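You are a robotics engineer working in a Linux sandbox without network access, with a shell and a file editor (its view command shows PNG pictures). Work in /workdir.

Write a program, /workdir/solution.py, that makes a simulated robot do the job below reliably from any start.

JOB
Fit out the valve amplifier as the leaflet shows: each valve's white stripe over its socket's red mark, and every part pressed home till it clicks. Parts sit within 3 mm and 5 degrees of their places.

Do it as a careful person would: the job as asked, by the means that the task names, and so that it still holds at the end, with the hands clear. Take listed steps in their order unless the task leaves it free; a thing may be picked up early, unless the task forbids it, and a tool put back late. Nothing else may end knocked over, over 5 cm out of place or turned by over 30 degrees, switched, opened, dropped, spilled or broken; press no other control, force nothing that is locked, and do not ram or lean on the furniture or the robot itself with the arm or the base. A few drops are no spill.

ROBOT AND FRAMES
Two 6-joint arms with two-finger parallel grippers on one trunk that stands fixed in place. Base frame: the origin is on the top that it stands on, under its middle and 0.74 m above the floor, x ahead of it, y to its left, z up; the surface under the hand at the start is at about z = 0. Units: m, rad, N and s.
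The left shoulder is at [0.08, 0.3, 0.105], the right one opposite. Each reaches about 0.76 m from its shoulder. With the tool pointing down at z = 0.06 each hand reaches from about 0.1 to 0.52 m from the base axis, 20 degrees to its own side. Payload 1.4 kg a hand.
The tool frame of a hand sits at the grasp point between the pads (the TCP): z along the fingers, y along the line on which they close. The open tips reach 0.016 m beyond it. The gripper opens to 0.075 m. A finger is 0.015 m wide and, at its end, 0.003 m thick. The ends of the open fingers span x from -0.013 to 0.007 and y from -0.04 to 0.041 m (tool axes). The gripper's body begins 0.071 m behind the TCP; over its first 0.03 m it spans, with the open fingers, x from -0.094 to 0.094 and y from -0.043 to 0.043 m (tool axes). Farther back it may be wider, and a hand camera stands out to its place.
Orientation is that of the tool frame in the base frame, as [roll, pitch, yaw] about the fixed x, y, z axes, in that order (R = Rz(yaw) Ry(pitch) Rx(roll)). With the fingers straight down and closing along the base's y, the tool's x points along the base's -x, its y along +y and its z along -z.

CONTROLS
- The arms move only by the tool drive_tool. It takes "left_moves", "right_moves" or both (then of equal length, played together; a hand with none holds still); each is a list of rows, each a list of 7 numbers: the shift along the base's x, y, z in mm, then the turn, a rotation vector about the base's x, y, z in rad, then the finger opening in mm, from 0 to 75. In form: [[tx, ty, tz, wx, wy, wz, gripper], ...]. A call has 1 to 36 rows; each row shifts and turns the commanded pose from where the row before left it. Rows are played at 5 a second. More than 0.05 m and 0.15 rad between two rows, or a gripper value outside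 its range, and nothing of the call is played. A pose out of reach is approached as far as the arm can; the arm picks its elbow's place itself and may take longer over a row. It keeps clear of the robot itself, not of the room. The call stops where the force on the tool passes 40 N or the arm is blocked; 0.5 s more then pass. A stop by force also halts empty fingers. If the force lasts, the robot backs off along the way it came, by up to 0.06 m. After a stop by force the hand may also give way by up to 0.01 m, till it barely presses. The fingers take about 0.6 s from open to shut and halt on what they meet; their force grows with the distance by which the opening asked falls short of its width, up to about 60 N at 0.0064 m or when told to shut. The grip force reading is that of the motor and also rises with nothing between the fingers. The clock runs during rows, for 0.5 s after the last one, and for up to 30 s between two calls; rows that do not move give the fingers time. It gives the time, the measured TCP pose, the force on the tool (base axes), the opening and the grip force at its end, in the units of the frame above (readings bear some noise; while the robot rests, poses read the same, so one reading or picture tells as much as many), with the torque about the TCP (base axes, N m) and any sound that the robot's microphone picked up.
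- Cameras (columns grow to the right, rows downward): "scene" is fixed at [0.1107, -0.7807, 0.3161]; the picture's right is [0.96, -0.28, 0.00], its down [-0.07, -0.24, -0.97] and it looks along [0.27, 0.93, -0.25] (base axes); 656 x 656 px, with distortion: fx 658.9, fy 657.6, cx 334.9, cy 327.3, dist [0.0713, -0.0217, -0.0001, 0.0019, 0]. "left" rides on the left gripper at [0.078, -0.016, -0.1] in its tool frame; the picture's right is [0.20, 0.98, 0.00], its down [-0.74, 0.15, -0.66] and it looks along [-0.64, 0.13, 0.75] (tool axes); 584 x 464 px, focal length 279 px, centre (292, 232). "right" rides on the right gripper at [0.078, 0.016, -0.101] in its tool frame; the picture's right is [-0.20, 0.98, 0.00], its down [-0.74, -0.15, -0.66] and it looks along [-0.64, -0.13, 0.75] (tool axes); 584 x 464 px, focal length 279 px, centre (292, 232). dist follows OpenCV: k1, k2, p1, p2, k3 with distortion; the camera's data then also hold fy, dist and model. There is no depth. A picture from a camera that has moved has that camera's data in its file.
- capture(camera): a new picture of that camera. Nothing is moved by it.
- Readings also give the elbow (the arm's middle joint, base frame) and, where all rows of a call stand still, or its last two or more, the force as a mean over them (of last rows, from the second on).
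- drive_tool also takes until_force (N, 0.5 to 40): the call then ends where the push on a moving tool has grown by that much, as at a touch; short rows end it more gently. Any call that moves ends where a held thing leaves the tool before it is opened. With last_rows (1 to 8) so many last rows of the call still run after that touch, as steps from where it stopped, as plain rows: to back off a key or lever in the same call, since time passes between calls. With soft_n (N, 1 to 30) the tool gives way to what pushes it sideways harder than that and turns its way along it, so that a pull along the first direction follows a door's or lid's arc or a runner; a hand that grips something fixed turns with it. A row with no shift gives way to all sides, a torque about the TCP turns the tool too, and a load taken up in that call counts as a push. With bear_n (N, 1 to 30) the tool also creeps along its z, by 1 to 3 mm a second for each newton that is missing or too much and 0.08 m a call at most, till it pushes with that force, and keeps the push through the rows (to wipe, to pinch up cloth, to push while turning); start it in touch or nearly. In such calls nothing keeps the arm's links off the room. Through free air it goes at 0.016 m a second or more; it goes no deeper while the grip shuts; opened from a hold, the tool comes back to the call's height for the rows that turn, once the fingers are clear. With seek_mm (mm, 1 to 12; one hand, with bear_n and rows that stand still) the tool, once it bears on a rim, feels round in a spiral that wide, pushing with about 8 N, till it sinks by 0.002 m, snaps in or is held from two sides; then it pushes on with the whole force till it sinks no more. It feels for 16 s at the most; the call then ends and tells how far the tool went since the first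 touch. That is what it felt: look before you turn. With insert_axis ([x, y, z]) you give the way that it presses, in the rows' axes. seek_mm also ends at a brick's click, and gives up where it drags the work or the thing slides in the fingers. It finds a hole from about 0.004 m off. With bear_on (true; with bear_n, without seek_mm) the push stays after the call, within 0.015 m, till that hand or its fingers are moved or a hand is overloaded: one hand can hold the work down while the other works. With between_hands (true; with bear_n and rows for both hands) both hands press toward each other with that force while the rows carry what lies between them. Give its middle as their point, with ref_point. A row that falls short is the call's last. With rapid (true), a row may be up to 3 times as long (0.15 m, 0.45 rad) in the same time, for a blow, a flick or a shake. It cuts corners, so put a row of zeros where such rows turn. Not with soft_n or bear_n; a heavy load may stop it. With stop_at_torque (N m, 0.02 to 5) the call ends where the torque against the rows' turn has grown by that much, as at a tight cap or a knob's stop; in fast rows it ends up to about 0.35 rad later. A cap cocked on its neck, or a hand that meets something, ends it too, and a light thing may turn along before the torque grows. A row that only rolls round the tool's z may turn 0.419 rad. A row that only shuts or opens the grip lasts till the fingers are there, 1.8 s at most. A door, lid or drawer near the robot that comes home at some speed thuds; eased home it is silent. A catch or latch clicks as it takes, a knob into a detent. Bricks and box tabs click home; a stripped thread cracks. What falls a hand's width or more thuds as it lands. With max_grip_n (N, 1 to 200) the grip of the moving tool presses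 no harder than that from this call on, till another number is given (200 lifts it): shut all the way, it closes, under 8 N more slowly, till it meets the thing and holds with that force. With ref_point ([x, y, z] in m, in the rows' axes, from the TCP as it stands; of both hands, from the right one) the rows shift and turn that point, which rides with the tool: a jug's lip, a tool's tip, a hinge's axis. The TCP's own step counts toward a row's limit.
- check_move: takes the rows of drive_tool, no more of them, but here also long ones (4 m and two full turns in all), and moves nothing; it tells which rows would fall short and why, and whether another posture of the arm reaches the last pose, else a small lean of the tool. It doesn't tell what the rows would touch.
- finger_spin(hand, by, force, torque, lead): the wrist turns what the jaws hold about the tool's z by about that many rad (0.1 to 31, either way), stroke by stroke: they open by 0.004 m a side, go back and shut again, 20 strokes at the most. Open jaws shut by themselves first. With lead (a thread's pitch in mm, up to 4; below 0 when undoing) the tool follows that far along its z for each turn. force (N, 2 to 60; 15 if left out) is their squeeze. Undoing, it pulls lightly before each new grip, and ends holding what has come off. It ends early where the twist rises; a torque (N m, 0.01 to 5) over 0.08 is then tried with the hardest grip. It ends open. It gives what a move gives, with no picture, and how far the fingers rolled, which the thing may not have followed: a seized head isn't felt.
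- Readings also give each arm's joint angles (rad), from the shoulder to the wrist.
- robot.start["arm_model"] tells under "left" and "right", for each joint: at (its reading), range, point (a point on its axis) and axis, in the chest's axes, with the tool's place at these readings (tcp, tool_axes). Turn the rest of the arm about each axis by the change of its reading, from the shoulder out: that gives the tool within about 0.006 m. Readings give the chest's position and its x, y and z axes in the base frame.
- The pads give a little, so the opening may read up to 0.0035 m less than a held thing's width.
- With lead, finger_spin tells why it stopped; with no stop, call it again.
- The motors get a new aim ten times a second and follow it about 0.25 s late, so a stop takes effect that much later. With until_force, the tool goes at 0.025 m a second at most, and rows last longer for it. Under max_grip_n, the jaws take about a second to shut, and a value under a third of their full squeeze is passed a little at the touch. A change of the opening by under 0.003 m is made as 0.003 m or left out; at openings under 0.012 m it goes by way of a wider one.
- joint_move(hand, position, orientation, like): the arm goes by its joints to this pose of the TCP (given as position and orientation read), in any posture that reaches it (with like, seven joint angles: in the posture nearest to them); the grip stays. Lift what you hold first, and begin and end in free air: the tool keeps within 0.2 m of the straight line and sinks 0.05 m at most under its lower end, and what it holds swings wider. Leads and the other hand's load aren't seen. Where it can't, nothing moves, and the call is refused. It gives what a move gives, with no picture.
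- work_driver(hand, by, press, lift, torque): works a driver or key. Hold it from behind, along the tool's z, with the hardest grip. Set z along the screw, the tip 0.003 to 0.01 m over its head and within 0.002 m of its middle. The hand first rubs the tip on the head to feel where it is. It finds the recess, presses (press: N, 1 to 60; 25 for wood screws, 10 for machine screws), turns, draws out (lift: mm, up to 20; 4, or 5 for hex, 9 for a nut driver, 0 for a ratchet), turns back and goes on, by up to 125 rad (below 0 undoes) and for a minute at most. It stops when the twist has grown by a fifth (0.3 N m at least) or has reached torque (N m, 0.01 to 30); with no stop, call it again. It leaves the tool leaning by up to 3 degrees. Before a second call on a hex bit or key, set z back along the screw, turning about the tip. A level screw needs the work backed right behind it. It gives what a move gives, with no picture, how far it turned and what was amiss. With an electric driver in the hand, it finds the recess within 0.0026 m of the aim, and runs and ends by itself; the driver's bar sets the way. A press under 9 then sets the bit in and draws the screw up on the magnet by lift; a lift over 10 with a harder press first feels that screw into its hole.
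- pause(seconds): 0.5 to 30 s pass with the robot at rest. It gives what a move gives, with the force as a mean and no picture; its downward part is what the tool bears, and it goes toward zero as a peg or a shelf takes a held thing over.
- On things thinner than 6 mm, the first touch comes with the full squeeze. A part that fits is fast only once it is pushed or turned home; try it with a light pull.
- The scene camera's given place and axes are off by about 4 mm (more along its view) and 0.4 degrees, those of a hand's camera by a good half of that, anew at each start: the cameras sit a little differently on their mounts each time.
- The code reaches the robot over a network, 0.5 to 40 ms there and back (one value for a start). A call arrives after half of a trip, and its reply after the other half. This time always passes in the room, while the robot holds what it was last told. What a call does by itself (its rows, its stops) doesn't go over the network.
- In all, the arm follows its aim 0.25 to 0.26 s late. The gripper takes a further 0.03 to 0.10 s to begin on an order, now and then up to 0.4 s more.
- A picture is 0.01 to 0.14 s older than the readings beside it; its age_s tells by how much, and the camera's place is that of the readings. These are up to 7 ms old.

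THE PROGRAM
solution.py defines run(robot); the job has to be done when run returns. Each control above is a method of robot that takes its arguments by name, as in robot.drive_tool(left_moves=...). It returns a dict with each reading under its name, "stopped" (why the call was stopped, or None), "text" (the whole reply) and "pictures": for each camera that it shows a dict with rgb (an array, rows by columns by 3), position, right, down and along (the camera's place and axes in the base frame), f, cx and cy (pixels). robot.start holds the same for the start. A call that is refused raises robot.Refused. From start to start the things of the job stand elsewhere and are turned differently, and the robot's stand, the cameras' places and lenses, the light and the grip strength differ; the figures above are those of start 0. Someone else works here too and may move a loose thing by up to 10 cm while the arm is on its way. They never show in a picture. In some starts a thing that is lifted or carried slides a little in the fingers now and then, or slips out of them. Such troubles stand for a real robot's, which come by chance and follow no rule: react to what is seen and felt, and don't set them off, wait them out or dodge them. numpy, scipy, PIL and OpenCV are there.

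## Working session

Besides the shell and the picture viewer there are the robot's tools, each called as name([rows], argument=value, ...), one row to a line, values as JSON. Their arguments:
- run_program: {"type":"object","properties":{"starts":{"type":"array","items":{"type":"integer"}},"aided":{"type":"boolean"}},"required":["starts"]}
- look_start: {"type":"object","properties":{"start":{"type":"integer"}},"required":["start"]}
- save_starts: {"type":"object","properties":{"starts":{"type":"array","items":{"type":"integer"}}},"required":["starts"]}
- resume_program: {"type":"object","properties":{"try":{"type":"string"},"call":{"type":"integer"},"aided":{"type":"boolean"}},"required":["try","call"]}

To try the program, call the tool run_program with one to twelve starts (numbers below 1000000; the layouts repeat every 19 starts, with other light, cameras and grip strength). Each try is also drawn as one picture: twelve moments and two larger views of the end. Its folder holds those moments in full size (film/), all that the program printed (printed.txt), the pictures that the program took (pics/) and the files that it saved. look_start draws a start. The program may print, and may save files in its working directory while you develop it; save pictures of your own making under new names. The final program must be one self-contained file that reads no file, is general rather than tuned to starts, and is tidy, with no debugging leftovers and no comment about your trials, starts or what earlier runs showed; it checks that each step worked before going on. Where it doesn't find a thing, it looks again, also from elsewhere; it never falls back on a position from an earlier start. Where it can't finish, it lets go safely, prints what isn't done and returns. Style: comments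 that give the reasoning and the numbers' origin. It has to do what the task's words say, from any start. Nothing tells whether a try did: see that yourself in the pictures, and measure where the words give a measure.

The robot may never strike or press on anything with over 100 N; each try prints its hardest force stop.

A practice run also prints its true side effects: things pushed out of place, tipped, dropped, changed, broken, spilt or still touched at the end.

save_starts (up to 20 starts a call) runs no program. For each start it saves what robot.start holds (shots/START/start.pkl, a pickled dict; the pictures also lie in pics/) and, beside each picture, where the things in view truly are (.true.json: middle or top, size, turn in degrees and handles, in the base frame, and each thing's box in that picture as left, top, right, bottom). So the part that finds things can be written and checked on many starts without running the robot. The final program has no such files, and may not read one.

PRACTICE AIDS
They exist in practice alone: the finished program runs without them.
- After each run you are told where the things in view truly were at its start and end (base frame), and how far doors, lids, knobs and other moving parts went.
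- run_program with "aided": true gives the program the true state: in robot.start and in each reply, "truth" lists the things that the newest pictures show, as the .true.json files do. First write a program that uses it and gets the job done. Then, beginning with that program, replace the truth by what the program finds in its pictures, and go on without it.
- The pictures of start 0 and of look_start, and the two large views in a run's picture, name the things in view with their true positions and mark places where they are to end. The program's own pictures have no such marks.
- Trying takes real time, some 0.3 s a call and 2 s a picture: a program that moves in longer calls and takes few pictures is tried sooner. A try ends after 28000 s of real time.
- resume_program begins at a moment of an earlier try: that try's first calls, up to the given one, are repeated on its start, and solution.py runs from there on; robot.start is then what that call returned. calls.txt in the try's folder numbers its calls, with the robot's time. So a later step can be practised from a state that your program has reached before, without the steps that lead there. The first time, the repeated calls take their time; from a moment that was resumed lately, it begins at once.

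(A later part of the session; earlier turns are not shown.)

```bash
cd /workdir && cat src/k_search.py
```

```text
# ---------------------------------------------------------------- looking for things

def area_of(low, high, pitch):
    x, y = np.meshgrid(*(np.arange(a, b + pitch / 2, pitch) for a, b in zip(low, high)), indexing="ij")
    return np.stack([x, y, np.zeros_like(x)], -1)


# The part of the table that the hands reach, and the part that both of them reach.
TABLE, MIDDLE = ((-0.14, -0.5), (0.62, 0.52)), ((0.14, -0.22), (0.5, 0.32))
# A thing that was shoved by about this much is still made out at a glance.
SHOVE = spread_of(np.array([8, 8, 0.5]), np.array([0.2, 0.2, 6]))


def within_reach(cell):
    """Points all over the table, but for those too near an arm's foot or too far from it."""
    points = area_of(*TABLE, 0.04).reshape(-1, 3)
    out = np.min([length(points - arm.base) for arm in cell.arms], 0)
    return points[(0.08 < out) & (out < 0.52)]


def attitude_of(kind, yaw):
    """A part's pose over the spot below its middle: on its side at a yaw, or with none, standing."""
    if yaw is None:
        return np.eye(4)
    lying = pose(turn=turn_by([0, 90 * DEG, 0])) @ pose(-kind.height / 2 * MM * UP)
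    return upright(0, 0, kind.widest * MM, yaw) @ lying


def lookouts(arm):
    """Tool poses all round an arm's foot, high enough to pass over what stands on the table."""
    around, out, turn, tilt = (grid.ravel() for grid in np.meshgrid(
        arm.sign * np.arange(-120, 41, 16) * DEG, [0.14, 0.2, 0.26, 0.32], np.arange(-90, 91, 30) * DEG,
        np.array([-22, -8, 6, 20]) * DEG))
    return poses(arm.base + np.c_[out * np.cos(around), out * np.sin(around), np.full(len(out), 0.195)],
                 tool_turn(around + turn, tilt))


def scan(cell, picture, maps, kind, grid, attitude, thing=None, block=16):
    """Scores a kind's outline at each point of a grid: the share on edges, and the share in view."""
    out = np.zeros((2, *grid.shape[:2]))
    back = inverse(picture.camera())
    for i in range(0, grid.shape[0], block):
        for k in range(0, grid.shape[1], block):
            points = grid[i:i + block, k:k + block]
            some = apply(back, points[::5, ::5] + 0.02 * UP)
            if not (picture.shows(picture.pixels(some)) & (length(some) < 0.6)).any():
                continue
            # Within a block the outline hardly changes, so that of its middle is shifted about.
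            middle = points.mean((0, 1))
            place = pose(middle) @ attitude
            eye = inverse(back @ place)[:3, 3]
            table, whole = cell.outline(kind, place, picture.neighbour, thing)(eye), Outline(eye)
            kind.draw(whole)
            thin = 1 + len(table) // 130
            shifts = (points - middle).reshape(-1, 3) @ back[:3, :3].T
            scores = np.reshape(maps.score(table[::thin], back @ place, shifts), (2, *points.shape[:2]))
            out[:, i:i + block, k:k + block] = scores * thin / whole.table()[:, 9].sum()
    return out


def amplifier_in(cell, picture):
    """The amplifier's pose on the table and in the camera's frame, if the picture shows it well.

    The two may disagree, since the camera may still be degrees off.
    """
    grid, yaws, maps = area_of(*MIDDLE, 8 * MM), np.arange(0, 360, 6) * DEG, EdgeMaps(picture, 4)
    scans = [scan(cell, picture, maps, AMPLIFIER, grid, upright(0, 0, 0, yaw), cell.amplifier) for yaw in yaws]
    found, in_sight = np.swapaxes(scans, 0, 1)
    scores, fits = found / (in_sight + 0.3), []
    for _ in range(4):
        turn, i, k = np.unravel_index(np.argmax(scores), scores.shape)
        place = upright(*grid[i, k], yaws[turn])
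        outline = cell.outline(AMPLIFIER, place, picture.neighbour, cell.amplifier)
        fits.append((search_outline(picture, outline, inverse(picture.camera()) @ place, spread_of(10, 3)), place))
        scores[(np.abs(wrap(yaws - yaws[turn])) < 0.4)[:, None, None] & (length(grid - grid[i, k]) < 0.04)] = 0
    # The amplifier's outline turned by half a turn has a share of up to 0.56.
    fit, place = max(fits, key=lambda pair: pair[0].found * pair[0].share)
    return (place, fit.place) if fit.share > 0.63 and fit.found > 150 else None


def walls_in(picture, kind, grid, ways):
    """For each way that it may face and each point, what a picture says for a tray's wall there."""
    maps, camera, out = EdgeMaps(picture, 3), picture.camera(), []
    eye = camera[:3, 3]
    for way in ways:
        facing = (eye - grid) @ way > 0
        points = grid + np.where(facing, kind.FOOT, kind.height)[..., None] * MM * UP
        normals = np.cross(points - eye, np.cross(UP, way)) @ camera[:3, :3]
        found, shows = maps.at(apply(inverse(camera), points), normals, tuple(kind.colour))
        out.append((found - 0.2 * shows) * np.minimum(0.35 / length(points - eye), 1) ** 2)
    return np.array(out)


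def stripe_in(cell, picture, valve):
    """How far a valve's white stripe stands out in a picture (about 1 if clearly), and its yaw."""
    kind, camera = valve.kind, picture.camera()
    outline = cell.outline(kind, valve.place(), picture.neighbour, valve)
    fit = search_outline(picture, outline, inverse(camera) @ valve.place(), spread_of(3, np.array([0.7, 0.7, 0.1])))
    angles = np.arange(0, 360, 2) * DEG
    out = np.c_[np.sin(angles), -np.cos(angles), np.zeros(len(angles))]
    points = MM * (kind.radius * out[:, None] + np.linspace(3, kind.base - 3, 7)[:, None] * UP)
    pixels = picture.pixels(apply(fit.place, points))
    others = [screen.moved(thing.place()) for thing in cell.things if thing is not valve
              for screen in thing.kind.screens]
    clear = ~hidden(others, camera[:3, 3], apply(valve.place(), points[:, 3])) & picture.shows(pixels).all(1)
    clear &= out @ unit(inverse(fit.place)[:3, 3]) > 0.25
    # White is bright in all three colours, and the stripe is 14 degrees wide and runs all the way up.
    white = np.quantile(picture.sample(pixels).min(-1), 0.25, axis=1)
    beside = np.maximum(np.roll(white, 9), np.roll(white, -9))
    contrast = (white - beside) / (beside + 30) * clear * np.roll(clear, 9) * np.roll(clear, -9) * fit.holds(PLAIN)
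    best = np.argmax(contrast)
    weights = np.maximum(contrast - contrast[best] / 2, 0) * (out @ out[best] > 0.9) + 1e-9
    return contrast[best], yaw_of(valve.place()) + np.angle(weights @ np.exp(1j * angles))


def hole_in(cell, picture, knob, place):
    """What a picture says for a dark hole in the underside of a knob at this place (-1 to 1)."""
    kind, back = knob.kind, inverse(picture.camera())
    outline = cell.outline(kind, place, picture.neighbour, knob)
    fit = search_outline(picture, outline, back @ place, spread_of(2, 1))
    ring = np.array([about_z(angle * DEG)[:, 0] for angle in range(0, 360, 30)])
    pixels = picture.pixels(apply(fit.place, np.multiply.outer([0.5 * kind.holes[0], kind.widest - 3], ring) * MM))
    hole, face = np.median(picture.sample(pixels).mean(-1), 1)
    facing = -unit(inverse(fit.place)[:3, 3])[2]
    if facing < 0.3 or not fit.holds(PLAIN) or not picture.shows(pixels).all():
        return 0.0
    return facing * np.clip((face - hole) / (face + 10) / 0.15 - 1, -1, 1)


class Search:
    """The pictures taken since the parts last moved, and what they show."""

    def __init__(self, cell):
        self.cell, self.pictures, self.scans = cell, [], {}
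        self.grid = area_of(*TABLE, 3 * MM)

    def look_at(self, points, weights=1.0, arms=None, faces=None):
        """Takes a picture from a new side, of as many as can be of the points least seen so far.

        Points on a wall have faces, the ways from which they can be seen.
        """
        cell, points = self.cell, points.reshape(-1, 3)

        def clarity(arm, camera, screens):
            """How well each point shows from a camera pose: 1 up to 0.3 m, 0 out of sight."""
            seen = apply(inverse(camera), points)
            shows = arm.blank.shows(arm.blank.pixels(seen), 15) & ~hidden(screens, camera[:3, 3], points)
            if faces is not None:
                shows &= (faces * unit(camera[:3, 3] - points)).sum(1) > 0.35
            return shows * np.minimum(0.3 / length(seen), 1) ** 3
        screens = [screen.moved(thing.place()) for thing in cell.things for screen in thing.kind.screens]
        need = weights * np.ones(len(points))
        for picture in self.pictures:
            need *= 0.25 ** clarity(picture.arm, picture.camera(), screens)
        eyes = np.reshape([picture.camera()[:3, 3] for picture in self.pictures], (-1, 3))

        def worth(view, screens=()):
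            arm, tool = view
            camera = tool @ arm.lens.value
            return need @ clarity(arm, camera, screens) * length(eyes - camera[:3, 3]).min(initial=0.1)
        views = []
        for arm in arms or cell.arms:
            tools = lookouts(arm)
            joints, slack = arm.solve(tools)
            free = np.flatnonzero(slack > 0.12)
            free = free[Room(cell, arm, 0.0, postures=cell.other(arm).parked).gap(joints[free]) > 18 * MM]
            views += [(arm, tool) for tool in tools[free]]
        for arm, tool in sorted(sorted(views, key=worth)[-60:], key=lambda view: -worth(view, screens))[:4]:
            with suppress(NoWay):
                park(cell, cell.other(arm))
                travel(cell, arm, tool, opening=0.0)
                self.pictures.append(Shot(cell, arm))
                return self.pictures[-1]
        raise Trouble("the hands get nowhere to look from")

    def sight(self, picture):
        """Learns from the amplifier, if it shows where it is expected or elsewhere."""
        cell = self.cell
        if cell.amplifier and cell.measure(picture, cell.amplifier, SHOVE, SURE).good:
            return True
        found = amplifier_in(cell, picture)
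        if found is None:
            return False
        spread = spread_of(np.array([20, 20, 0.3]), np.array([0.1, 0.1, 6]))
        if not cell.amplifier:
            cell.amplifier = cell.add(AMPLIFIER, found[0], spread)
        elif picture.arm.calibrations:
            cell.belief.reset(cell.amplifier.own, found[0], spread)
        return cell.measure(picture, cell.amplifier, least=SURE, start=found[1]).good

    def amplifier(self):
        """Finds the amplifier, and sees to it that each arm has been calibrated by two views of it."""
        cell, arms = self.cell, self.cell.arms
        deck = area_of((-0.11, -0.08), (0.11, 0.08), 0.04) + AMPLIFIER.DECK * MM * UP
        for _ in range(14):
            points = apply(cell.amplifier.place(), deck) if cell.amplifier else area_of(*MIDDLE, 0.04) + 0.05 * UP
            picture = self.look_at(points, arms=arms)
            if self.sight(picture):
                picture.arm.calibrations += 1
                arms = [arm for arm in (picture.arm, cell.other(picture.arm)) if arm.calibrations < 2][:1]
                if not arms:
                    return
        raise Trouble("the amplifier is not to be seen")

    def spots(self, kind):
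        """Where a kind may rest. A knob that has fallen may also be on the amplifier's deck."""
        grid = self.grid + kind.stands * MM * UP
        if kind in self.cell.fallen:
            grid[self.cell.amplifier.solids()[0].distance(grid + 0.02 * UP) < 0, 2] = AMPLIFIER.DECK * MM
        return grid

    def evidence(self, kind, yaw=None):
        """For each spot, what all pictures together say for a kind standing there, or lying at a yaw."""
        cell, grid, total = self.cell, self.spots(kind), 0.0
        # On its side a grey knob shows too few edges to be held to the usual measure.
        chance = kind.chance / (2 if kind in cell.fallen else 1)
        for picture in self.pictures:
            if (kind, yaw, picture) not in self.scans:
                found, in_sight = scan(cell, picture, EdgeMaps(picture, 2), kind, grid, attitude_of(kind, yaw))
                # The pictures may disagree by some millimetres.
                excess = cv2.dilate(found - chance * in_sight, np.ones((5, 5)))
                nearness = np.minimum(0.35 / length(grid - picture.camera()[:3, 3]), 1)
                self.scans[kind, yaw, picture] = excess * nearness ** 2
            total = total + self.scans[kind, yaw, picture]
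        robot = Room.POST[:1] + [arm.plinth for arm in cell.arms]
        for solid in robot + [solid for thing in cell.things for solid in thing.solids()]:
            total[solid.distance(grid + 0.012 * UP) < (kind.widest - 4) * MM] = 0
        total = cv2.blur(total, (3, 3))
        if kind in KNOBS:
            # An empty stand looks much like a knob, but at least as much like itself.
            total[cv2.dilate(self.evidence(STAND), np.ones((11, 11))) > 0.7 * total] = 0
        return total

    def part(self, kind):
        """Looks till one more part of a kind stands out, closer where there may be one."""
        cell, table = self.cell, within_reach(self.cell)
        # The parts came in sets, so one is likelier near the others.
        likely = 1 + 4 * sum(np.exp(-(length(table - thing.place()[:3, 3]) / 0.14) ** 2) for thing in cell.loose())
        for looks in range(20):
            evidence = self.evidence(kind)
            best = np.unravel_index(np.argmax(evidence), evidence.shape)
            spot = self.spots(kind)[best]
            rival = evidence[length(self.grid - self.grid[best]) > 0.04].max()
            # Other things gather up to 0.15, a grey part on a grey table sometimes no more, and less
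            # by an arm's foot, which only the other hand can see. After some further looks it is
            # enough that nothing else comes near.
            if evidence[best] > 0.3 or looks >= 4 and evidence[best] > max(min(0.1, 1 / looks), 2.5 * rival):
                break
            promise = 2000 * max(evidence[best] - min(0.07, 1.5 * rival), 0)
            picture = self.look_at(np.vstack([table, spot + kind.height * MM / 2 * UP]),
                                   np.r_[likely * np.ones(len(table)), promise])
            cell.measure(picture, cell.amplifier, least=SURE)
        else:
            raise Trouble(f"no {kind.name} is to be seen")
        keyed = isinstance(kind, Valve)
        thing = cell.add(kind, pose(spot), spread_of(np.array([5, 5, 0.4 if keyed else 2]), 0.2))
        for picture in sorted(self.pictures, key=lambda picture: -self.scans[kind, None, picture][best])[:3]:
            cell.measure(picture, thing)
        if keyed:
            cell.add(STAND, raised(thing.place(), -STAND.height * MM), spread_of(3, 0.2))

    def fallen_knob(self, kind):
        """Finds a knob that has left the hand, however it has come to rest."""
        cell, table, grid = self.cell, within_reach(self.cell), self.spots(kind)
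        yaws, spot = [None, *np.arange(0, 180, 20) * DEG], cell.fallen[kind] * [1, 1, 0]

        def near(points):
            """Most come to rest within a hand's width, but one on its side may roll on."""
            return np.exp(-(length((points - cell.fallen[kind])[..., :2]) / 0.2) ** 2)
        for looks in range(14):
            picture = self.look_at(np.vstack([table, spot + 0.01 * UP]), np.r_[0.03 + near(table) ** 2, 15])
            cell.measure(picture, cell.amplifier, least=SURE)
            evidence = np.array([self.evidence(kind, yaw) for yaw in yaws]) * (1 + near(grid))
            spot = grid[np.unravel_index(np.argmax(evidence), evidence.shape)[1:]]
            if looks >= 2 and evidence.max() > max(1.0, 2 * evidence[:, length(grid - spot) > 0.04].max()):
                break
        else:
            raise Trouble(f"no {kind.name} is to be seen")
        views = [picture for picture in self.pictures
                 if picture.shows(picture.pixels(apply(inverse(picture.camera()), spot + 0.01 * UP)))]
        views = sorted(views, key=lambda picture: length(picture.camera()[:3, 3] - spot))[:4]
        spread = spread_of(4, np.array([12, 12, 0.2]), kind.height / 2 * MM * UP)

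        def merit(place):
            fits = [search_outline(picture, cell.outline(kind, place, picture.neighbour),
                                   inverse(picture.camera()) @ place, spread / 3) for picture in views]
            return sum(fit.found - PLAIN * fit.expected for fit in fits)
        knob = cell.add(kind, max((pose(spot) @ attitude_of(kind, yaw) for yaw in yaws), key=merit), spread)
        for picture in views:
            cell.measure(picture, knob)
        self.underside(knob)

    def underside(self, knob):
        """Tells the two ends of a fallen knob apart: only its underside has a hole."""
        cell, middle = self.cell, knob.kind.height / 2 * MM * UP
        ends = np.array([np.eye(4), nudge([*2 * middle, 0, math.pi, 0])])
        for _ in range(2):
            places = knob.place() @ ends
            picture = self.look_at(places[:, :3, 3], faces=-places[:, :3, 2])
            cell.measure(picture, cell.amplifier, least=SURE)
            cell.measure(picture, knob)
        place = max(knob.place() @ ends, key=lambda place: sum(hole_in(cell, picture, knob, place)
                                                               for picture in self.pictures))
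        cell.belief.reset(knob.own, place, spread_of(2, np.array([2, 2, 0.2]), middle))

    def trays(self, kind, spots):
        """Adds the trays of a kind that the pictures show round about these spots."""
        cell, pitch, yaws = self.cell, 5.0, np.arange(0, 180, 2) * DEG
        grid = area_of(spots.min(0)[:2] - 0.45, spots.max(0)[:2] + 0.45, pitch * MM)
        ways = [about_z(angle * DEG)[:, 0] for angle in range(0, 360, 15)]
        walls = sum(walls_in(picture, kind, grid, ways) for picture in self.pictures)
        scores = np.zeros((len(yaws), *grid.shape[:2]))
        for score, yaw in zip(scores, yaws):
            for quarter, (_, ends) in enumerate(kind.sides()):
                line, ends = np.zeros((81, 81)), np.rint(40 + ends @ about_z(-yaw)[:2, :2] / pitch).astype(int)
                cv2.line(line, *map(tuple, ends[:, ::-1].tolist()), 1.0)
                score += cv2.filter2D(walls[round(yaw / DEG / 15 + 6 * quarter) % 24], -1, line)
        spread = spread_of(np.array([6, 6, 1]), np.array([0.3, 0.3, 2]))
        for _ in range(5):
            turn, i, k = np.unravel_index(np.argmax(scores), scores.shape)
            place = upright(*grid[i, k], yaws[turn])
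            inside = apply(place, MM * (area_of(-kind.half / 2, kind.half / 2, 10) + kind.height * UP))
            tints, fits = [], []
            for picture in self.pictures:
                back = inverse(picture.camera())
                pixels = picture.pixels(apply(back, inside))
                colours = picture.sample(pixels)[picture.shows(pixels)]
                tints += list(colours @ kind.filling / (colours.mean(-1) + 10))
                outline = cell.outline(kind, place, picture.neighbour)
                fits.append(search_outline(picture, outline, back @ place, spread, 1))
            # Other straight edges may pass for the walls, but what lies between those is grey.
            there = np.median(tints + [0]) > 0.22 and sum(fit.found - 0.55 * fit.expected for fit in fits) > 5
            scores[:, length(grid - grid[i, k]) < (0.3 if there else 0.07)] = 0
            if there:
                tray = cell.add(kind, place, spread)
                for picture in self.pictures:
                    cell.measure(picture, tray, least=SURE)

    def on_seat(self, step, thing):
        """Whether a part that has left the hand over its seat stands there, though not home."""
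        cell, found, expected = self.cell, 0.0, 1.0
        place = cell.amplifier.place() @ raised(step.seat, step.mouth / 2)
        spread = spread_of(np.array([1.5, 1.5, step.mouth / 2 / MM]), np.array([1.5, 1.5, 4]))
        cell.belief.reset(thing.own, place, spread)
        for _ in range(3):
            picture = self.look_at(apply(place, thing.kind.height * MM * UP))
            cell.measure(picture, cell.amplifier, least=SURE)
            fit = cell.measure(picture, thing, least=0.5)
            found, expected = found + fit.found, expected + fit.expected
        if found < 0.5 * expected:
            cell.things.remove(thing)
        return thing in cell.things

    def stripe(self, valve):
        """Finds a valve's yaw. A gleam may pass for the stripe in one picture, but not in two. One
        clear sighting has to do where the hands get no second view of that side."""
        cell, sightings = self.cell, {}
        around = np.arange(0, 360, 15) * DEG
        faces = np.c_[np.sin(around), -np.cos(around), np.zeros(len(around))]
        points = valve.place()[:3, 3] + MM * (valve.kind.radius * faces + 6 * UP)
        for looks in range(10):
            for picture in self.pictures:
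                if picture not in sightings:
                    sightings[picture] = stripe_in(cell, picture, valve)
            contrast, yaws = np.array(list(sightings.values())).T
            agree = np.abs(wrap(yaws[:, None] - yaws)) < 10 * DEG
            votes = agree @ np.clip(contrast - 0.2, 0, 0.5)
            if votes.max() > (0.7 if looks < 5 else 0.48):
                chosen = agree[np.argmax(votes)] & (contrast > 0.2)
                yaw = np.angle(contrast[chosen] @ np.exp(1j * yaws[chosen]))
                valve.own.value = upright(*valve.place()[:3, 3], yaw)
                cell.belief.reset(valve.own, valve.own.value, spread_of(np.array([2, 2, 0.4]), np.array([0.2, 0.2, 4])))
                for picture in np.array(list(sightings))[chosen]:
                    cell.measure(picture, valve)
                return
            likely = np.abs(wrap(around - yaws[np.argmax(votes)])) < 20 * DEG
            self.look_at(points, 1 + 100 * votes.max() * likely, faces=faces)
        raise Trouble(f"the stripe of a {valve.kind.name} is not to be seen")


def survey(cell, steps):
    """Finds the amplifier and the parts for these steps, whatever was believed before."""
    for arm in cell.arms:
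        park(cell, arm)
    strays = [thing for thing in cell.loose() if steps[0].over_seat(cell, thing)]
    # Stands that are empty stay where they are; the others are found again with their valves.
    stands = [stand for stand in cell.things if stand.kind is STAND and
              all(length((stand.place() - thing.place())[:2, 3]) > 30 * MM for thing in cell.loose())]
    cell.things = [thing for thing in cell.things if thing is cell.amplifier or thing.bearer] + strays + stands
    search = Search(cell)
    search.amplifier()
    strays = [thing for thing in strays if search.on_seat(steps[0], thing)]
    for kind in PARTS:
        for step in steps[len(strays):]:
            if step.kind is kind:
                (search.fallen_knob if kind in cell.fallen else search.part)(kind)
    for thing in cell.loose():
        if isinstance(thing.kind, Valve) and thing not in strays:
            search.stripe(thing)
    # Only for a knob does the hand go so low that a tray's rim or the basket may be in its way.
    spots = np.array([thing.place()[:3, 3] for thing in cell.loose() if thing.kind in KNOBS])
    for spot in spots:
        search.look_at(spot + area_of((-0.12, -0.12), (0.12, 0.12), 0.04))
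    for kind in (TRAY, BASKET):
        search.trays(kind, spots)
```

```bash
cd /workdir && cat src/m_seat.py src/n_job.py src/j_views.py
```

```text
# ---------------------------------------------------------------- seating a part

class Seating:
    """Brings the part in an arm's hand home, watched by both hands' cameras."""

    def __init__(self, cell, arm, step, heading):
        self.cell, self.arm, self.step, self.heading = cell, arm, step, heading
        self.thing, self.eyes, self.clicks = arm.load, [arm], cell.clicks

    def place(self, height, aside=(0, 0, 0)):
        """The part's pose at a height above its seat; aside is in x, y and yaw."""
        yaw = 0.0 if self.step.keyed else self.heading - heading_of(inverse(self.thing.own.value))
        return self.cell.amplifier.place() @ self.step.seat @ upright(*aside[:2], height, yaw + aside[2])

    def goal(self, height, aside=(0, 0, 0)):
        return self.place(height, aside) @ inverse(self.thing.own.value)

    def offset(self):
        """The part's pose, from its seat."""
        return inverse(self.cell.amplifier.place() @ self.step.seat) @ self.thing.place()

    def unknowns(self):
        return self.thing.unknowns() + self.cell.amplifier.unknowns()

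    def depth(self):
        return self.step.mouth - self.offset()[2, 3]

    def clicked(self):
        return self.cell.clicks > self.clicks

    def look(self, play):
        cell, thing = self.cell, self.thing
        cell.belief.loosen(thing.own, play ** 2 * in_hand_spread(thing, (1, 0.2, 1), (1, 2, 1)))
        found = expected = 0.0
        for arm in self.eyes:
            picture = Shot(cell, arm)
            for other in [cell.amplifier] + cell.fitted():
                fit = cell.measure(picture, other)
                found, expected = found + fit.found, expected + fit.expected
            if arm is self.arm:
                measure_load(cell, picture)
            else:
                cell.measure(picture, thing)
        if expected > 80 and found < 0.33 * expected:
            raise Trouble("the amplifier is not where it was")

    def call_helper(self):
        helper, step = self.cell.other(self.arm), self.step
        heights = step.clear + 30 * MM, 0.0, step.mouth + 4 * MM
        postures = self.arm.solve(np.array([self.goal(height) for height in heights]), self.arm.joints())[0]
        views = side_views(self.cell, helper, self.thing, self.place(heights[-1]), postures)
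        while views and helper not in self.eyes:
            try:
                travel(self.cell, helper, views[0], opening=0.0)
                self.eyes.append(helper)
            except NoWay:
                views = [view for view in views if length(view[:3, 3] - views[0][:3, 3]) > 0.12]

    def note_rim(self):
        """A part that rests on the rim tells its height, which one camera alone judges worst."""
        resting = self.offset()
        resting[2, 3] = self.step.mouth - 0.5 * MM
        touch = Fit(resting, np.diag([0, 0, 1, 0, 0, 0]) / MM ** 2, np.zeros(6))
        self.cell.belief.loosen(self.thing.own, in_hand_spread(self.thing, (0.7, 0.1, 0.7), (0.3, 0.3, 0.3)))
        self.cell.belief.learn(self.offset, self.unknowns(), touch, np.zeros((6, 6)))

    def enter(self):
        """Sets the part down on its mouth, again and again, till it sinks in.

        Dragging it about would only bend the soft wrist. Each landing is a little off by chance,
        and what the landings have in common is trimmed away. Later ones spiral outward.
        """
        arm, step, trim = self.arm, self.step, np.zeros(3)
        for attempt in range(24):
            if attempt % 3 == 0:
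                arm.go(self.goal(step.mouth + 5 * MM, trim), pace=6 * MM)
                self.look(0.4)
                check_hold(arm, step)
            wide = math.sqrt(max(attempt - 4, 0))
            spot = wide * np.array([0.55 * MM * math.cos(2.4 * attempt), 0.55 * MM * math.sin(2.4 * attempt),
                                    step.keyed * DEG * math.sin(1.9 * attempt)])
            aims = arm.aims_for([self.goal(step.mouth + z * MM, spot + trim) for z in (5, 5, 3.5, 2, 0.5, -1)])
            arm.play(np.vstack([np.linspace(arm.aim, aims[0], 4)[1:-1], aims, aims[-1] + arm.lead(arm.read, 1.0)]))
            landing, start = self.offset(), arm.chain.tool(arm.read)
            arm.push(start, 7.0, 4)
            if self.depth() > 1.0 * MM:
                # Pins whose tips have caught in their holes may still bind till they are turned a little.
                for turn in (0, 3, -3)[:1 + 2 * step.keyed]:
                    turned = pose(start[:3, 3], about_z(turn * DEG) @ start[:3, :3])
                    arm.push(turned, 12.0, 3)
                    if self.depth() > step.sunk or self.clicked():
                        return turned
                arm.push(start, 7.0, 2)
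            self.note_rim()
            trim[:2] -= 0.5 * (landing[:2, 3] - spot[:2])
        raise Trouble(f"the {step.name} does not find its way in")

    def press(self, start):
        """Pushes harder step by step till the part clicks, then eases off.

        A push that bends the arm far is made in full, though its call then ends as "blocked".
        """
        for force in np.arange(16.0, FIRM, 4):
            if self.clicked() or "force" in str(self.arm.push(start, force, 3)):
                break
        self.arm.ease_off(start)

    def regrip(self):
        """Lets a part that is jammed in its guide right itself, and takes it anew."""
        arm, thing = self.arm, self.thing
        self.look(1.0)
        place = self.place(self.offset()[2, 3])
        hold = pose(place[:3, 3] + self.step.grip * UP, arm.place()[:3, :3])
        let_go(arm, self.step)
        arm.settle(hold, np.zeros(3), 1.0 * MM)
        arm.fingers(0)
        if not arm.grips(thing.kind):
            arm.fingers(self.step.release)
            raise Trouble(f"the fingers missed the {self.step.name}")
        thing.bearer, thing.own.value, arm.load = arm, inverse(arm.place()) @ place, thing
        self.cell.belief.reset(thing.own, thing.own.value, in_hand_spread(thing, (1.5, 0.6, 1.5), (2, 2, 1.5)))

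    def run(self):
        cell, arm, thing, step = self.cell, self.arm, self.thing, self.step
        travel(cell, arm, self.goal(step.clear + 25 * MM))
        self.call_helper()
        self.look(1.0)
        check_hold(arm, step)
        arm.settle(self.goal(step.clear + 8 * MM), thing.own.value[:3, 3], 1.2 * MM)
        for _ in range(3):
            self.press(self.enter())
            if not self.clicked():
                self.regrip()
                self.press(arm.chain.tool(arm.read))
            if self.clicked():
                break
        else:
            raise Trouble(f"the {step.name} does not click")
        yaw = yaw_of(self.offset())
        let_go(arm, step)
        thing.bearer = cell.amplifier
        cell.belief.reset(thing.own, step.seat @ upright(0, 0, 0, yaw), spread_of(0.3, np.array([0.4, 0.4, 2])))
        step.done = True
        arm.rise(step.exit)


# ---------------------------------------------------------------- the job

def wake(cell):
    """Lifts the hands out from among the parts, and measures where their cameras sit."""
    for arm in cell.arms:
        here = arm.place()[:3, 3]
        # The wrist can't keep the fingers plumb that high up, so they swing outward on the way.
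        arm.go(pose([*here[:2], 0.24], tool_turn(bearing(arm, here), 32 * DEG)), pace=25 * MM)
    for arm in cell.arms:
        park(cell, arm)
        if not cell.find_fingers(arm):
            arm.go(arm.parking @ upright(0, 0, 0, 40 * DEG * arm.sign))
            cell.find_fingers(arm)
            arm.go(arm.parking)


def choose(cell, step):
    """The part for a step and the best way to hold it, turned or set elsewhere first if need be."""
    for last in (False, False, True):
        ways = []
        things = [thing for thing in cell.loose() if thing.kind is step.kind]
        for thing in [thing for thing in things if step.over_seat(cell, thing)] or things:
            picks = {arm: pick_costs(cell, arm, thing, step, thing.place()) for arm in cell.arms}
            seats = {arm: seat_costs(cell, arm, thing, step) for arm in cell.arms}
            ways += [(Grasp(arm, picks[arm], seats[arm], step.keyed), thing, picks, seats) for arm in cell.arms]
        # Of two alike parts the nearer one comes first, since it stands in the way of the other.
        grasp, thing, picks, seats = min(ways, key=lambda way: min(way[0].cost, 99) + 3 * way[1].place()[0, 3])
        if step.keyed:
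            cost, angle, turning = min((way for arm in cell.arms for way in twists(arm, picks[arm], seats[arm], step)),
                                       key=lambda way: way[0])
        else:
            cost = min(costs.min() for costs in seats.values()) + 0.5
        if last or grasp.cost <= cost + 1.5 or step.over_seat(cell, thing):
            break
        if step.keyed:
            twist(cell, thing, step, angle, turning)
        else:
            relay(cell, thing, step, picks, seats)
    if not np.isfinite(grasp.cost):
        step.grip, step.spare = step.grip + step.spare, 0.0
        raise Trouble(f"no hand can bring the {step.name} to its place")
    return thing, grasp


def fit_part(cell, step):
    if step.grasp:
        step.failed.append(step.grasp)
    for thing in cell.loose():
        if thing.kind is step.kind and thing.kind in cell.fallen and length(thing.place()[:3, 2] - UP) > 8 * DEG:
            stand_up(cell, thing, step)
            raise Trouble(f"the {step.name} had fallen over and has been turned back")
    thing, grasp = choose(cell, step)
    take(cell, thing, step, grasp)
    Seating(cell, grasp.arm, step, grasp.put_heading).run()


def empty_hands(cell, step):
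    for arm in cell.arms:
        if arm.load:
            put_back(cell, arm, step)


def give_up(cell, step):
    """Frees the hands. A part that can't be put back is lowered till it bears on something."""
    with suppress(Trouble):
        empty_hands(cell, step)
    for arm in cell.arms:
        if arm.load:
            ways_down = np.arange(0, arm.load.place()[2, 3] + 10 * MM, 4 * MM)
            with suppress(Trouble):
                arm.play(arm.aims_for([raised(arm.place(), -way) for way in ways_down]), until_force=8)
        if arm.load:
            let_go(arm, step)
            with suppress(Trouble):
                arm.rise(step.exit)


def run(robot):
    cell, steps = Cell(robot), leaflet()
    for _ in range(14):
        try:
            if not cell.amplifier:
                wake(cell)
            empty_hands(cell, steps[0])
            survey(cell, steps)
            for step in steps:
                fit_part(cell, step)
        except Trouble as trouble:
            print(f"Looking again, since {trouble}.")
        steps = [step for step in steps if not step.done]
        if not steps:
            break
    else:
        give_up(cell, steps[0])
    for arm in cell.arms * 2:
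        with suppress(Trouble):
            park(cell, arm)
    print("Not done: " + ", ".join(step.name for step in steps) if steps else "All parts have clicked home.")
    if cell.popped:
        print("A fitted part was heard to pop loose again, so it may not be home.")


# ---------------------------------------------------------------- where to look from

def bearing(arm, point):
    return math.atan2(point[1] - arm.base[1], point[0] - arm.base[0])


def view_poses(arm, target, distances):
    """Tool poses from which the target shows in the part of the picture that the hand leaves free."""
    heading, tilt, distance, aside = (grid.ravel() for grid in np.meshgrid(
        bearing(arm, target) + np.arange(-90, 91, 15) * DEG, np.arange(-10, 45, 13) * DEG, distances, [-0.55, 0, 0.55]))
    sight = unit(np.c_[aside, np.full(len(aside), -0.35), np.ones(len(aside))])
    turns = tool_turn(heading, tilt)
    return poses(target - (turns @ apply(arm.lens.value, distance[:, None] * sight)[..., None])[..., 0], turns)


def in_view(arm, tool, outline, place):
    """The rows of a thing's outline that the arm's camera would show with the tool at that pose."""
    seen = inverse(tool @ arm.lens.value) @ place
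    table = outline(inverse(seen)[:3, 3])
    return table[arm.blank.shows(arm.blank.pixels(apply(seen, table[:, :3])))]


def side_views(cell, arm, thing, place, postures):
    """Poses from which an arm can watch the other, in these postures, bring a thing to place.

    The best come first: near views of much of the thing's foot and of the amplifier, across the
    line of sight of the camera on the working hand.
    """
    worker, amplifier, target = cell.other(arm), cell.amplifier, place[:3, 3]
    tools = view_poses(arm, target, [0.27, 0.32, 0.38])
    joints, slack = arm.solve(tools)
    free = np.flatnonzero(slack > 0.1)
    free = free[Room(cell, arm, 0.0, work=[target], postures=postures).gap(joints[free]) > 16 * MM]
    hand = Balls(*worker.balls(postures[-1], worker.opening()))
    outlines = cell.outline(thing.kind, place, hand, thing), cell.outline(AMPLIFIER, amplifier.place(), hand, amplifier)
    first_eye = apply(inverse(place), (worker.tool(postures[-1]) @ worker.lens.value)[:3, 3])

    def worth(tool):
        eye = apply(inverse(place), (tool @ arm.lens.value)[:3, 3])
        rows = in_view(arm, tool, outlines[0], place)
        foot = rows[:, 9] @ np.exp(-rows[:, 2] / (40 * MM)) + 0.1
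        ground = in_view(arm, tool, outlines[1], amplifier.place())[:, 9].sum() + 0.1
        across = 1.3 - (unit(eye[:2]) @ unit(first_eye[:2])) ** 2
        stripe = isinstance(thing.kind, Valve) and unit(eye[:2])[1] < -0.5
        return across * (1 + stripe) / (1 / foot + 3 / ground) / length(eye)
    return sorted(tools[np.random.default_rng(0).permutation(free)[:70]], key=worth, reverse=True)
```

```bash
cd /workdir && cat src/g_arm.py src/l_task.py
```

```text
# ---------------------------------------------------------------- an arm

class Trouble(Exception):
    """A step did not work out; the text says what was seen or felt."""


class NoWay(Trouble):
    """No way to a pose was found, and nothing has moved."""


# How far the arm's foot, the joints' readings and the camera's mount are off at the outset, and
# what is left over when these are known. That rest changes with the posture.
FOOT_SHIFT, FOOT_TURN = np.array([7.0, 7.0, 2.5]), np.array([0.5, 0.8, 0.4])
OFFSET_SPREAD = np.diag((np.array([0.6, 0.6, 1.0, 2.0, 1.7, 3.2]) * DEG) ** 2)
LENS_SPREAD = spread_of(2.2, 0.3)
WOBBLE_SPREAD = spread_of(0.8, 0.22)
# Half the backlash of each joint. Those that gravity loads always rest on one side of theirs.
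BACKLASH = np.array([0.16, 0.02, 0.04, 0.02, 0.05, 0.12]) * DEG
WIDE_OPEN = 75 * MM
# Enough for a firm push on a part; a valve's glass bears it.
GRIP_FORCE = 45.0
# N m a radian that a joint pushes with when it trails its aim, from pushes against a fixed thing.
STIFFNESS = np.array([80.0, 80.0, 80.0, 10.5, 10.5, 10.5])


class Arm:
    """Joint angles are true ones, as far as they are known, except read and aim: the motors' own."""

    def __init__(self, cell, side):
        self.cell, self.side, self.sign = cell, side, 1 if side == "left" else -1
        self.chain = Chain(cell.state, side)
        self.base = self.chain.points[0] * [1, 1, 0]
        self.plinth = Solid(pose(self.base), [0.041, 0.108], 0.062)
        self.refused = np.zeros((0, 6))
        self.take_readings()
        self.blank = Picture(cell.state["pictures"][side])
        mount = inverse(self.chain.tool(self.read)) @ self.blank.read
        mask_own_hand(self.blank, mount, 0.0)
        self.foot = cell.belief.add(np.eye(4), spread_of(FOOT_SHIFT, FOOT_TURN, self.base))
        self.offsets = cell.belief.add(np.zeros(6), OFFSET_SPREAD)
        self.backlash = cell.belief.add(np.zeros(6), np.diag(BACKLASH ** 2))
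        self.wobble = cell.belief.add(np.eye(4), WOBBLE_SPREAD)
        self.lens = cell.belief.add(mount, LENS_SPREAD)
        self.palm = palm_balls(mount[:3, 3])
        self.aim, self.lag = self.read, np.zeros(6)
        self.order, self.load, self.calibrations = WIDE_OPEN, None, 0
        # High up on its own side, out of the other's way.
        self.parking = pose(self.base + [0.2, 0.1 * self.sign, 0.27], tool_turn(25 * DEG * self.sign, 30 * DEG))
        self.parked = self.solve(self.parking)[0]

    def reading(self, name):
        return np.array(self.cell.state[f"{self.side}_{name}"])

    def take_readings(self):
        """The tool's pose is given more finely than the joints, so these are worked out from it."""
        tool = pose(self.reading("position"), Rotation.from_euler("xyz", self.reading("orientation")).as_matrix())
        self.read = self.chain.solve(tool, self.reading("joint angles")[self.chain.real])[0][0]

    def opening(self):
        return float(self.reading("gripper_width"))

    def joints(self):
        return self.read + self.offsets.value + self.backlash.value

    def tool(self, joints):
        return self.foot.value @ self.chain.tool(joints) @ self.wobble.value

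    def place(self):
        return self.tool(self.joints())

    def camera(self):
        return self.place() @ self.lens.value

    def unknowns(self):
        return [self.foot, self.offsets, self.backlash, self.wobble]

    def solve(self, goals, seeds=None):
        """Joint angles for true tool poses, and the angle left to a joint's end (-1: not met)."""
        joints, met = self.chain.solve(inverse(self.foot.value) @ goals @ inverse(self.wobble.value), seeds)
        return joints, np.where(met, self.chain.slack(joints - self.offsets.value), -1.0)

    def balls(self, joints, opening):
        """Centres and radii of balls that fill the arm: fingers first, then palm, then links."""
        links = self.foot.value @ self.chain.links(joints)
        tool = links[..., 5, :, :] @ self.chain.rest_tool
        hand = np.vstack([finger_balls(opening), self.palm])
        centres = [hand[:, :3] @ np.swapaxes(tool[..., :3, :3], -1, -2) + tool[..., None, :3, 3]]
        at = self.chain.pivots(links)
        axis = links[..., 4, :3, :3] @ self.chain.axes[4]
        # The wrist's two motors, the forearm, and the outer part of the upper arm.
        wrist = [at[..., 4, :] + 0.035 * axis, at[..., 4, :], (at[..., 3, :] + at[..., 4, :]) / 2]
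        bones = [at[..., a, :] + share * (at[..., b, :] - at[..., a, :])
                 for a, b in ((3, 2), (2, 1)) for share in np.linspace(0, 0.85, 6)]
        centres.append(np.stack(wrist + bones, -2))
        return np.concatenate(centres, -2), np.r_[hand[:, 3], np.full(len(wrist), 0.036), np.full(len(bones), 0.045)]

    def shape(self):
        return Balls(*self.balls(self.joints(), self.opening()))

    def rows(self, aims):
        """The steps of the tool from each of these postures to the next."""
        tools = self.chain.tool(aims)
        turns = [turn_vector(b[:3, :3] @ a[:3, :3].T) for a, b in zip(tools, tools[1:])]
        return np.c_[np.diff(tools[:, :3, 3], axis=0), np.reshape(turns, (-1, 3))]

    def play(self, aims, rest=1, pace=40 * MM, **options):
        """Aims the motors at these postures, one to a row, with more between them where the tool
        would step farther than pace. Returns why the arm stopped, if it did."""
        before, aims = self.read, np.array([self.aim, *aims])
        counts = [1 + int(max(length(row[:3]), 0.3 * length(row[3:])) / pace) for row in self.rows(aims)]
        aims = np.vstack([aims[0]] + [np.linspace(a, b, count + 1)[1:] for a, b, count in zip(aims, aims[1:], counts)])
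        rows = [[*map(float, np.r_[row[:3] / MM, row[3:]]), self.order / MM]
                for row in [*self.rows(aims), *np.zeros((rest, 6))]]
        for first in range(0, len(rows), 36):
            state = self.cell.drive(**{f"{self.side}_moves": rows[first:first + 36]}, **options)
            stop, short = state["stopped"], re.search(r"\(row (\d+): ([^;]*); short by ([\d.]+) m", state["text"])
            self.aim = self.read if stop else aims[-1]
            if short and not stop:
                # The motors keep the aim that they got to, partway through that row.
                row, stop = first + int(short[1]), short[2]
                way = row - min(1.0, float(short[3]) / MM / max(length(rows[row - 1][:3]), 1.0))
                self.aim = np.array([np.interp(way, np.arange(len(aims)), angles) for angles in aims.T])
                self.refused = np.vstack([self.refused, self.aim])
            if stop:
                break
        self.forget(self.read - before)
        if self.load and ("left the tool" in str(stop) or self.opening() < 8 * MM):
            lost = self.unload()
            if lost.kind in KNOBS:
                self.cell.fallen[lost.kind] = lost.place()[:3, 3]
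            self.fingers(min(WIDE_OPEN, (2 * lost.kind.widest + 12) * MM))
            raise Trouble(f"the {lost.kind.name} has left the hand")
        return stop

    def unload(self):
        """The part in the hand is from now on taken to stand upright where the hand had it."""
        thing, place = self.load, self.load.place()
        self.load, thing.bearer = None, None
        spread = spread_of(1.5, np.array([0.2, 0.2, 2]))
        self.cell.belief.reset(thing.own, upright(*place[:3, 3], yaw_of(place)), spread)
        return thing

    def move(self, aims):
        """Plays a move through free air."""
        stop = self.play(aims)
        if stop:
            raise Trouble(f"the {self.side} arm stopped: {stop}")
        # Friction leaves the joints a little off by chance; a load keeps them off. Averaging tells which.
        self.lag = self.lag + 0.3 * (self.aim - self.read - self.lag)

    def grips(self, kind):
        """The pads give up to 3.5 mm, and a valve's glass is 2 mm slimmer than its widest part.
        Anything wider means that something else is between them as well."""
        return -6 * MM < self.opening() - 2 * kind.widest * MM < 1.5 * MM

    def forget(self, move):
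        """What the pictures told of the passing errors holds the less, the more the joints move."""
        keep = 0.97 * math.exp(-length(move))
        self.cell.belief.fade(self.wobble, keep, WOBBLE_SPREAD)
        self.wobble.value = nudge(keep * step_between(np.eye(4), self.wobble.value))
        self.cell.belief.fade(self.backlash, 0.8 * np.exp(-np.abs(move) / BACKLASH), np.diag(BACKLASH ** 2) / 2)
        self.backlash.value = np.clip(self.backlash.value - move, -BACKLASH, BACKLASH)

    def aims_for(self, goals):
        joints, slack = self.solve(np.asarray(goals), self.joints())
        if slack.min() < 0:
            raise Trouble(f"the {self.side} arm does not reach")
        return joints - self.offsets.value + self.lag

    def follow(self, corners, gap):
        """Goes by the joints through these postures, slowly at the two ends and where the gap is small."""
        corners = np.array([self.aim + self.offsets.value - self.lag, *corners])
        path = np.vstack([np.linspace(a, b, 2 + int(np.abs(b - a).max() / 0.02)) for a, b in zip(corners, corners[1:])])
        tools = self.chain.tool(path)
        turns = length(turn_vector(tools[1:, :3, :3] @ tools[:-1, :3, :3].transpose(0, 2, 1)))
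        steps = np.maximum(length(np.diff(tools[:, :3, 3], axis=0)), 0.3 * turns) + 1e-9
        rows = np.r_[0, np.cumsum(steps / np.clip(1.5 * gap(path[1:]), 10 * MM, 35 * MM))]
        speeds = np.r_[0.4, 0.8, np.ones(int(rows[-1])), 0.8, 0.4]
        marks = rows[-1] * np.cumsum(speeds) / speeds.sum()
        aims = np.array([np.interp(marks, rows, angles) for angles in path.T]).T - self.offsets.value + self.lag
        self.move(np.clip(aims, *(self.chain.range + [0.01, -0.01]).T))

    def go(self, goal, pace=12 * MM):
        """Goes straight to a true pose of the tool."""
        here = self.place()
        step = step_between(here, goal)
        count = max(1, math.ceil(max(length(step[:3]), 0.3 * length(step[3:])) / pace))
        self.move(self.aims_for([here @ nudge(step * (i + 1) / count) for i in range(count)]))

    def rise(self, height):
        """Goes straight up by this much, or as far as the joints allow."""
        goals = np.array([raised(self.place(), lift) for lift in np.linspace(0, height, 12)])
        self.go(goals[np.argmin(np.r_[self.solve(goals[1:], self.joints())[1] > 0.01, False])])

    def settle(self, goal, point, within):
        """Goes to a pose till a point of the tool's frame is within that distance of it sideways.

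        Each move ends about 0.7 mm off by chance, so a few tries do more than fine corrections.
        Returns whether the hand is free: one that is held up stays over 3 mm off, and soon bears
        more than the 7 N that friction accounts for.
        """
        lag = self.lag
        for _ in range(5):
            self.go(goal)
            miss = apply(self.place(), point) - apply(goal, point)
            if length(miss) > 3 * MM and self.reading("wrist_force")[2] > 7:
                self.lag = lag
                return False
            if length(miss[:2]) < within and abs(miss[2]) < 2 * within:
                return True
        return length(miss) < 4 * MM

    def lead(self, joints, force):
        """How far the aims have to lead for the TCP to push straight down with this force.

        The wrist is far softer than the shoulder. A push that is simply aimed lower tips the hand
        and shoves it outward.
        """
        return -force * self.chain.slopes(self.chain.links(joints))[..., 2] / STIFFNESS

    def push(self, start, force, rows):
        """Pushes straight down with this force, below the motors' tool pose start."""
        sunk = self.chain.tool(self.read)[2, 3] - start[2, 3]
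        joints = self.chain.solve(raised(start, sunk), self.read)[0][0]
        return self.play(np.linspace(self.aim, joints + self.lag + self.lead(joints, force), rows + 1)[1:], 2, 20 * MM)

    def ease_off(self, start):
        """Takes the strain out of the arm, so that it does not spring when the fingers open."""
        self.push(start, 0.0, 7)
        self.play(np.linspace(self.aim, self.read, 3)[1:])

    def fingers(self, opening):
        self.order = opening
        self.play([], rest=2, max_grip_n=GRIP_FORCE)


# ---------------------------------------------------------------- taking and putting down

def heading_of(tool):
    return math.atan2(-tool[0, 1], tool[1, 1])


def footing(kind, place):
    """The upright pose on the ground below the middle of a part, which may have fallen over."""
    middle = kind.height / 2 * abs(place[2, 2]) + kind.widest * length(place[:2, 2])
    return upright(*apply(place, kind.height / 2 * MM * UP) - middle * MM * UP, heading_of(place))


def in_hand_spread(thing, shift, turn):
    """Deviations in tool axes, about the TCP. The turns are those of a part 100 mm tall: a short
    one has less of a lever to be turned by, and its pictures could not tell a turn from a shift."""
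    tool = inverse(thing.own.value)
    return spread_of(np.array(shift), np.array(turn) * max(0.25, thing.kind.height / 100), tool[:3, 3], tool[:3, :3])


def measure_load(cell, picture):
    """A part slides between the pads, mostly downward, and turns about the line they close on."""
    thing = picture.arm.load
    slide = in_hand_spread(thing, (1.5, 0.3, 1.5), (1.5, 6, 1.5)) + spread_of(3, 0, axes=np.diag([0, 0, 1]))
    return cell.measure(picture, thing, slide, FAINT)


def check_hold(arm, step):
    if inverse(arm.load.own.value)[2, 3] - step.grip > step.leeway:
        raise Trouble(f"the {step.name} has slid in the fingers")


def take(cell, thing, step, grasp, lift=30 * MM):
    arm, step.grasp = grasp.arm, grasp

    def hold(height):
        foot = footing(thing.kind, thing.place())
        return pose(foot[:3, 3] + (step.grip + height) * UP, tool_turn(yaw_of(foot) + grasp.heading, grasp.tilt))

    def come_down(height, within=3 * MM):
        if not arm.settle(hold(height), np.zeros(3), within):
            arm.rise(above - height + 20 * MM)
            raise Trouble(f"the hand has met something beside the {step.name}")

    def check():
        picture = Shot(cell, arm)
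        if not cell.measure(picture, thing, SHOVE, FAINT).good:
            raise Trouble(f"the {thing.kind.name} is not where it was")
        return picture
    park(cell, cell.other(arm))
    above = hover_height(cell, footing(thing.kind, thing.place()), step)
    travel(cell, arm, hold(above), step.opening)
    picture = check()
    for other in cell.loose():
        if other is not thing:
            cell.measure(picture, other)
    come_down(above - 10 * MM)
    come_down(8 * MM)
    check()
    come_down(0, 1.2 * MM)
    own, thing.home = inverse(arm.place()) @ thing.place(), thing.place()
    arm.fingers(0)
    if not arm.grips(thing.kind):
        arm.fingers(step.opening)
        raise Trouble(f"the fingers missed the {thing.kind.name}")
    # The pads centre the part between them.
    own[1, 3] -= apply(own, step.grip * UP)[1]
    thing.bearer, thing.own.value, arm.load = arm, own, thing
    cell.belief.reset(thing.own, own, in_hand_spread(thing, (1.5, 0.6, 1.5), (2.5, 2.5, 1.0)))
    arm.go(raised(arm.place(), lift))
    if not measure_load(cell, Shot(cell, arm)).good:
        raise Trouble(f"the {step.name} does not show where the hand had it")
    check_hold(arm, step)


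def let_go(arm, step):
    arm.unload()
    arm.fingers(step.release)


def put_down(cell, arm, step, place):
    """Sets the part, which is right above a place, down there till it bears, and lets go."""
    thing = arm.load
    arm.settle(raised(place, 3 * MM) @ inverse(thing.own.value), thing.own.value[:3, 3], 1.2 * MM)
    start = arm.chain.tool(arm.read)
    for _ in range(3):
        arm.push(start, 4.0, 4)
    arm.ease_off(start)
    let_go(arm, step)
    arm.rise(step.exit)


def carry_to(cell, arm, step, place):
    hold = inverse(arm.load.own.value)
    travel(cell, arm, raised(place, 30 * MM) @ hold)
    measure_load(cell, Shot(cell, arm))
    put_down(cell, arm, step, place)


def put_back(cell, arm, step):
    """Returns the part in the hand to where it stood, turned as it suits the arm best. A valve has
    its stand; the others may have stood right against a rim, and keep 6 mm off it."""
    thing = arm.load
    shifts = area_of((-0.009, -0.009), (0.009, 0.009), 0.003).reshape(-1, 3) * (not step.keyed)
    rims = [solid for tray in cell.things if tray.kind is TRAY for solid in tray.solids()]
    room = np.minimum(Room.distances(rims, thing.home[:3, 3] + shifts + 6 * MM * UP), (thing.kind.widest + 6) * MM)
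    home = pose(shifts[np.argmax(room - 0.1 * length(shifts))]) @ thing.home
    places = [home @ upright(0, 0, 0, yaw) for yaw in HEADINGS[0]]
    costs = hold_costs(cell, arm, places @ inverse(thing.own.value), 40 * MM, step, [thing])
    arm.rise(20 * MM)
    park(cell, cell.other(arm))
    carry_to(cell, arm, step, places[np.argmin(costs)])


def twist(cell, valve, step, angle, grasp):
    """Turns a valve on its stand, lifted so little that its pins stay in the ring."""
    take(cell, valve, step, grasp, lift=4 * MM)
    count = math.ceil(abs(angle) / (30 * DEG))
    for done in range(1, count + 1):
        place = valve.home @ upright(0, 0, 0, angle * done / count)
        grasp.arm.go(raised(place, 4 * MM) @ inverse(valve.own.value))
    put_down(cell, grasp.arm, step, place)
    cell.measure(Shot(cell, grasp.arm), valve, SHOVE)


def bare_spots(cell):
    """Places between the arms where a picture shows a plain surface, the plainest first."""
    spots = area_of((0.11, -0.2), (0.35, 0.2), 0.03).reshape(-1, 3)
    for solid in Room.POST[:1] + [solid for thing in cell.things for solid in thing.solids()]:
        spots = spots[solid.distance(spots + 0.01 * UP) > 0.055]
    disc = area_of((-0.04, -0.04), (0.04, 0.04), 0.005).reshape(-1, 3)
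    points = spots[:, None] + disc[length(disc) < 0.042]
    search, roughness = Search(cell), np.full(len(spots), np.inf)
    for _ in range(2):
        picture = search.look_at(spots)
        pixels = picture.pixels(apply(inverse(picture.camera()), points))
        colours = picture.sample(pixels)
        hues = colours / (colours.sum(-1, keepdims=True) + 30)
        rough = colours.std(1).mean(-1) / (colours.mean((1, 2)) + 10) + 10 * hues.std(1).mean(-1)
        roughness = np.where(picture.shows(pixels).all(1), np.minimum(rough, roughness), roughness)
    return spots[[i for i in np.argsort(roughness)[:16] if roughness[i] < 0.2]]


def relay(cell, thing, step, picks, seats):
    """Sets a part down where an arm that can seat it has a better hold of it."""
    ways = []
    for spot in map(pose, bare_spots(cell)):
        there = {arm: pick_costs(cell, arm, thing, step, spot) for arm in cell.arms}
        onward = min(Grasp(arm, there[arm], seats[arm], False).cost for arm in cell.arms)
        for arm in cell.arms:
            grasp = Grasp(arm, picks[arm], there[arm], False)
            ways.append((grasp.cost + onward + 0.02 * len(ways), grasp, spot))
    cost, grasp, spot = min(ways, key=lambda way: way[0], default=(np.inf, None, None))
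    if np.isfinite(cost):
        take(cell, thing, step, grasp)
        carry_to(cell, grasp.arm, step, spot @ upright(0, 0, 0, grasp.put_heading - grasp.heading))
        cell.measure(Shot(cell, grasp.arm), thing, SHOVE)


def stand_up(cell, knob, step):
    """Turns a knob that has fallen over back about the line that the fingers close on, and sets it
    down on a bare spot. The hand tilts by some 65 degrees at most, but the knob drops the rest of
    the way on to its nearest face. One that is upside down gets on its side first."""
    foot, ways = footing(knob.kind, knob.place()), []
    x, y, z = knob.place()[:3, 2] @ foot[:3, :3]
    lean = np.arctan2(x * np.cos(HEADINGS) + y * np.sin(HEADINGS), z)
    askew = ((y * np.cos(HEADINGS) - x * np.sin(HEADINGS)) / 0.15) ** 2
    picks = {arm: pick_costs(cell, arm, knob, step, foot) + askew for arm in cell.arms}
    for spot in bare_spots(cell):
        for arm in cell.arms:
            puts = np.pad(pick_costs(cell, arm, knob, step, pose(spot)), ((15, 15), (0, 0)), constant_values=np.inf)
            for row, turn in enumerate(np.arange(-15, 16) * (TILTS[1, 0] - TILTS[0, 0])):
                left = np.abs(wrap(lean - turn)) / (5 * DEG)
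                ways.append((Grasp(arm, picks[arm] + left, puts[row:row + len(TILTS)], False), spot, turn))
    grasp, spot, turn = min(ways, key=lambda way: way[0].cost)
    if not np.isfinite(grasp.cost):
        raise Trouble(f"no hand gets at the fallen {step.name}")
    take(cell, knob, step, grasp)
    cell.fallen[knob.kind] = spot
    turned = pose(turn=tool_turn(grasp.put_heading, grasp.tilt + turn)) @ knob.own.value
    carry_to(cell, grasp.arm, step, pose(spot - footing(knob.kind, turned)[:3, 3]) @ turned)
```

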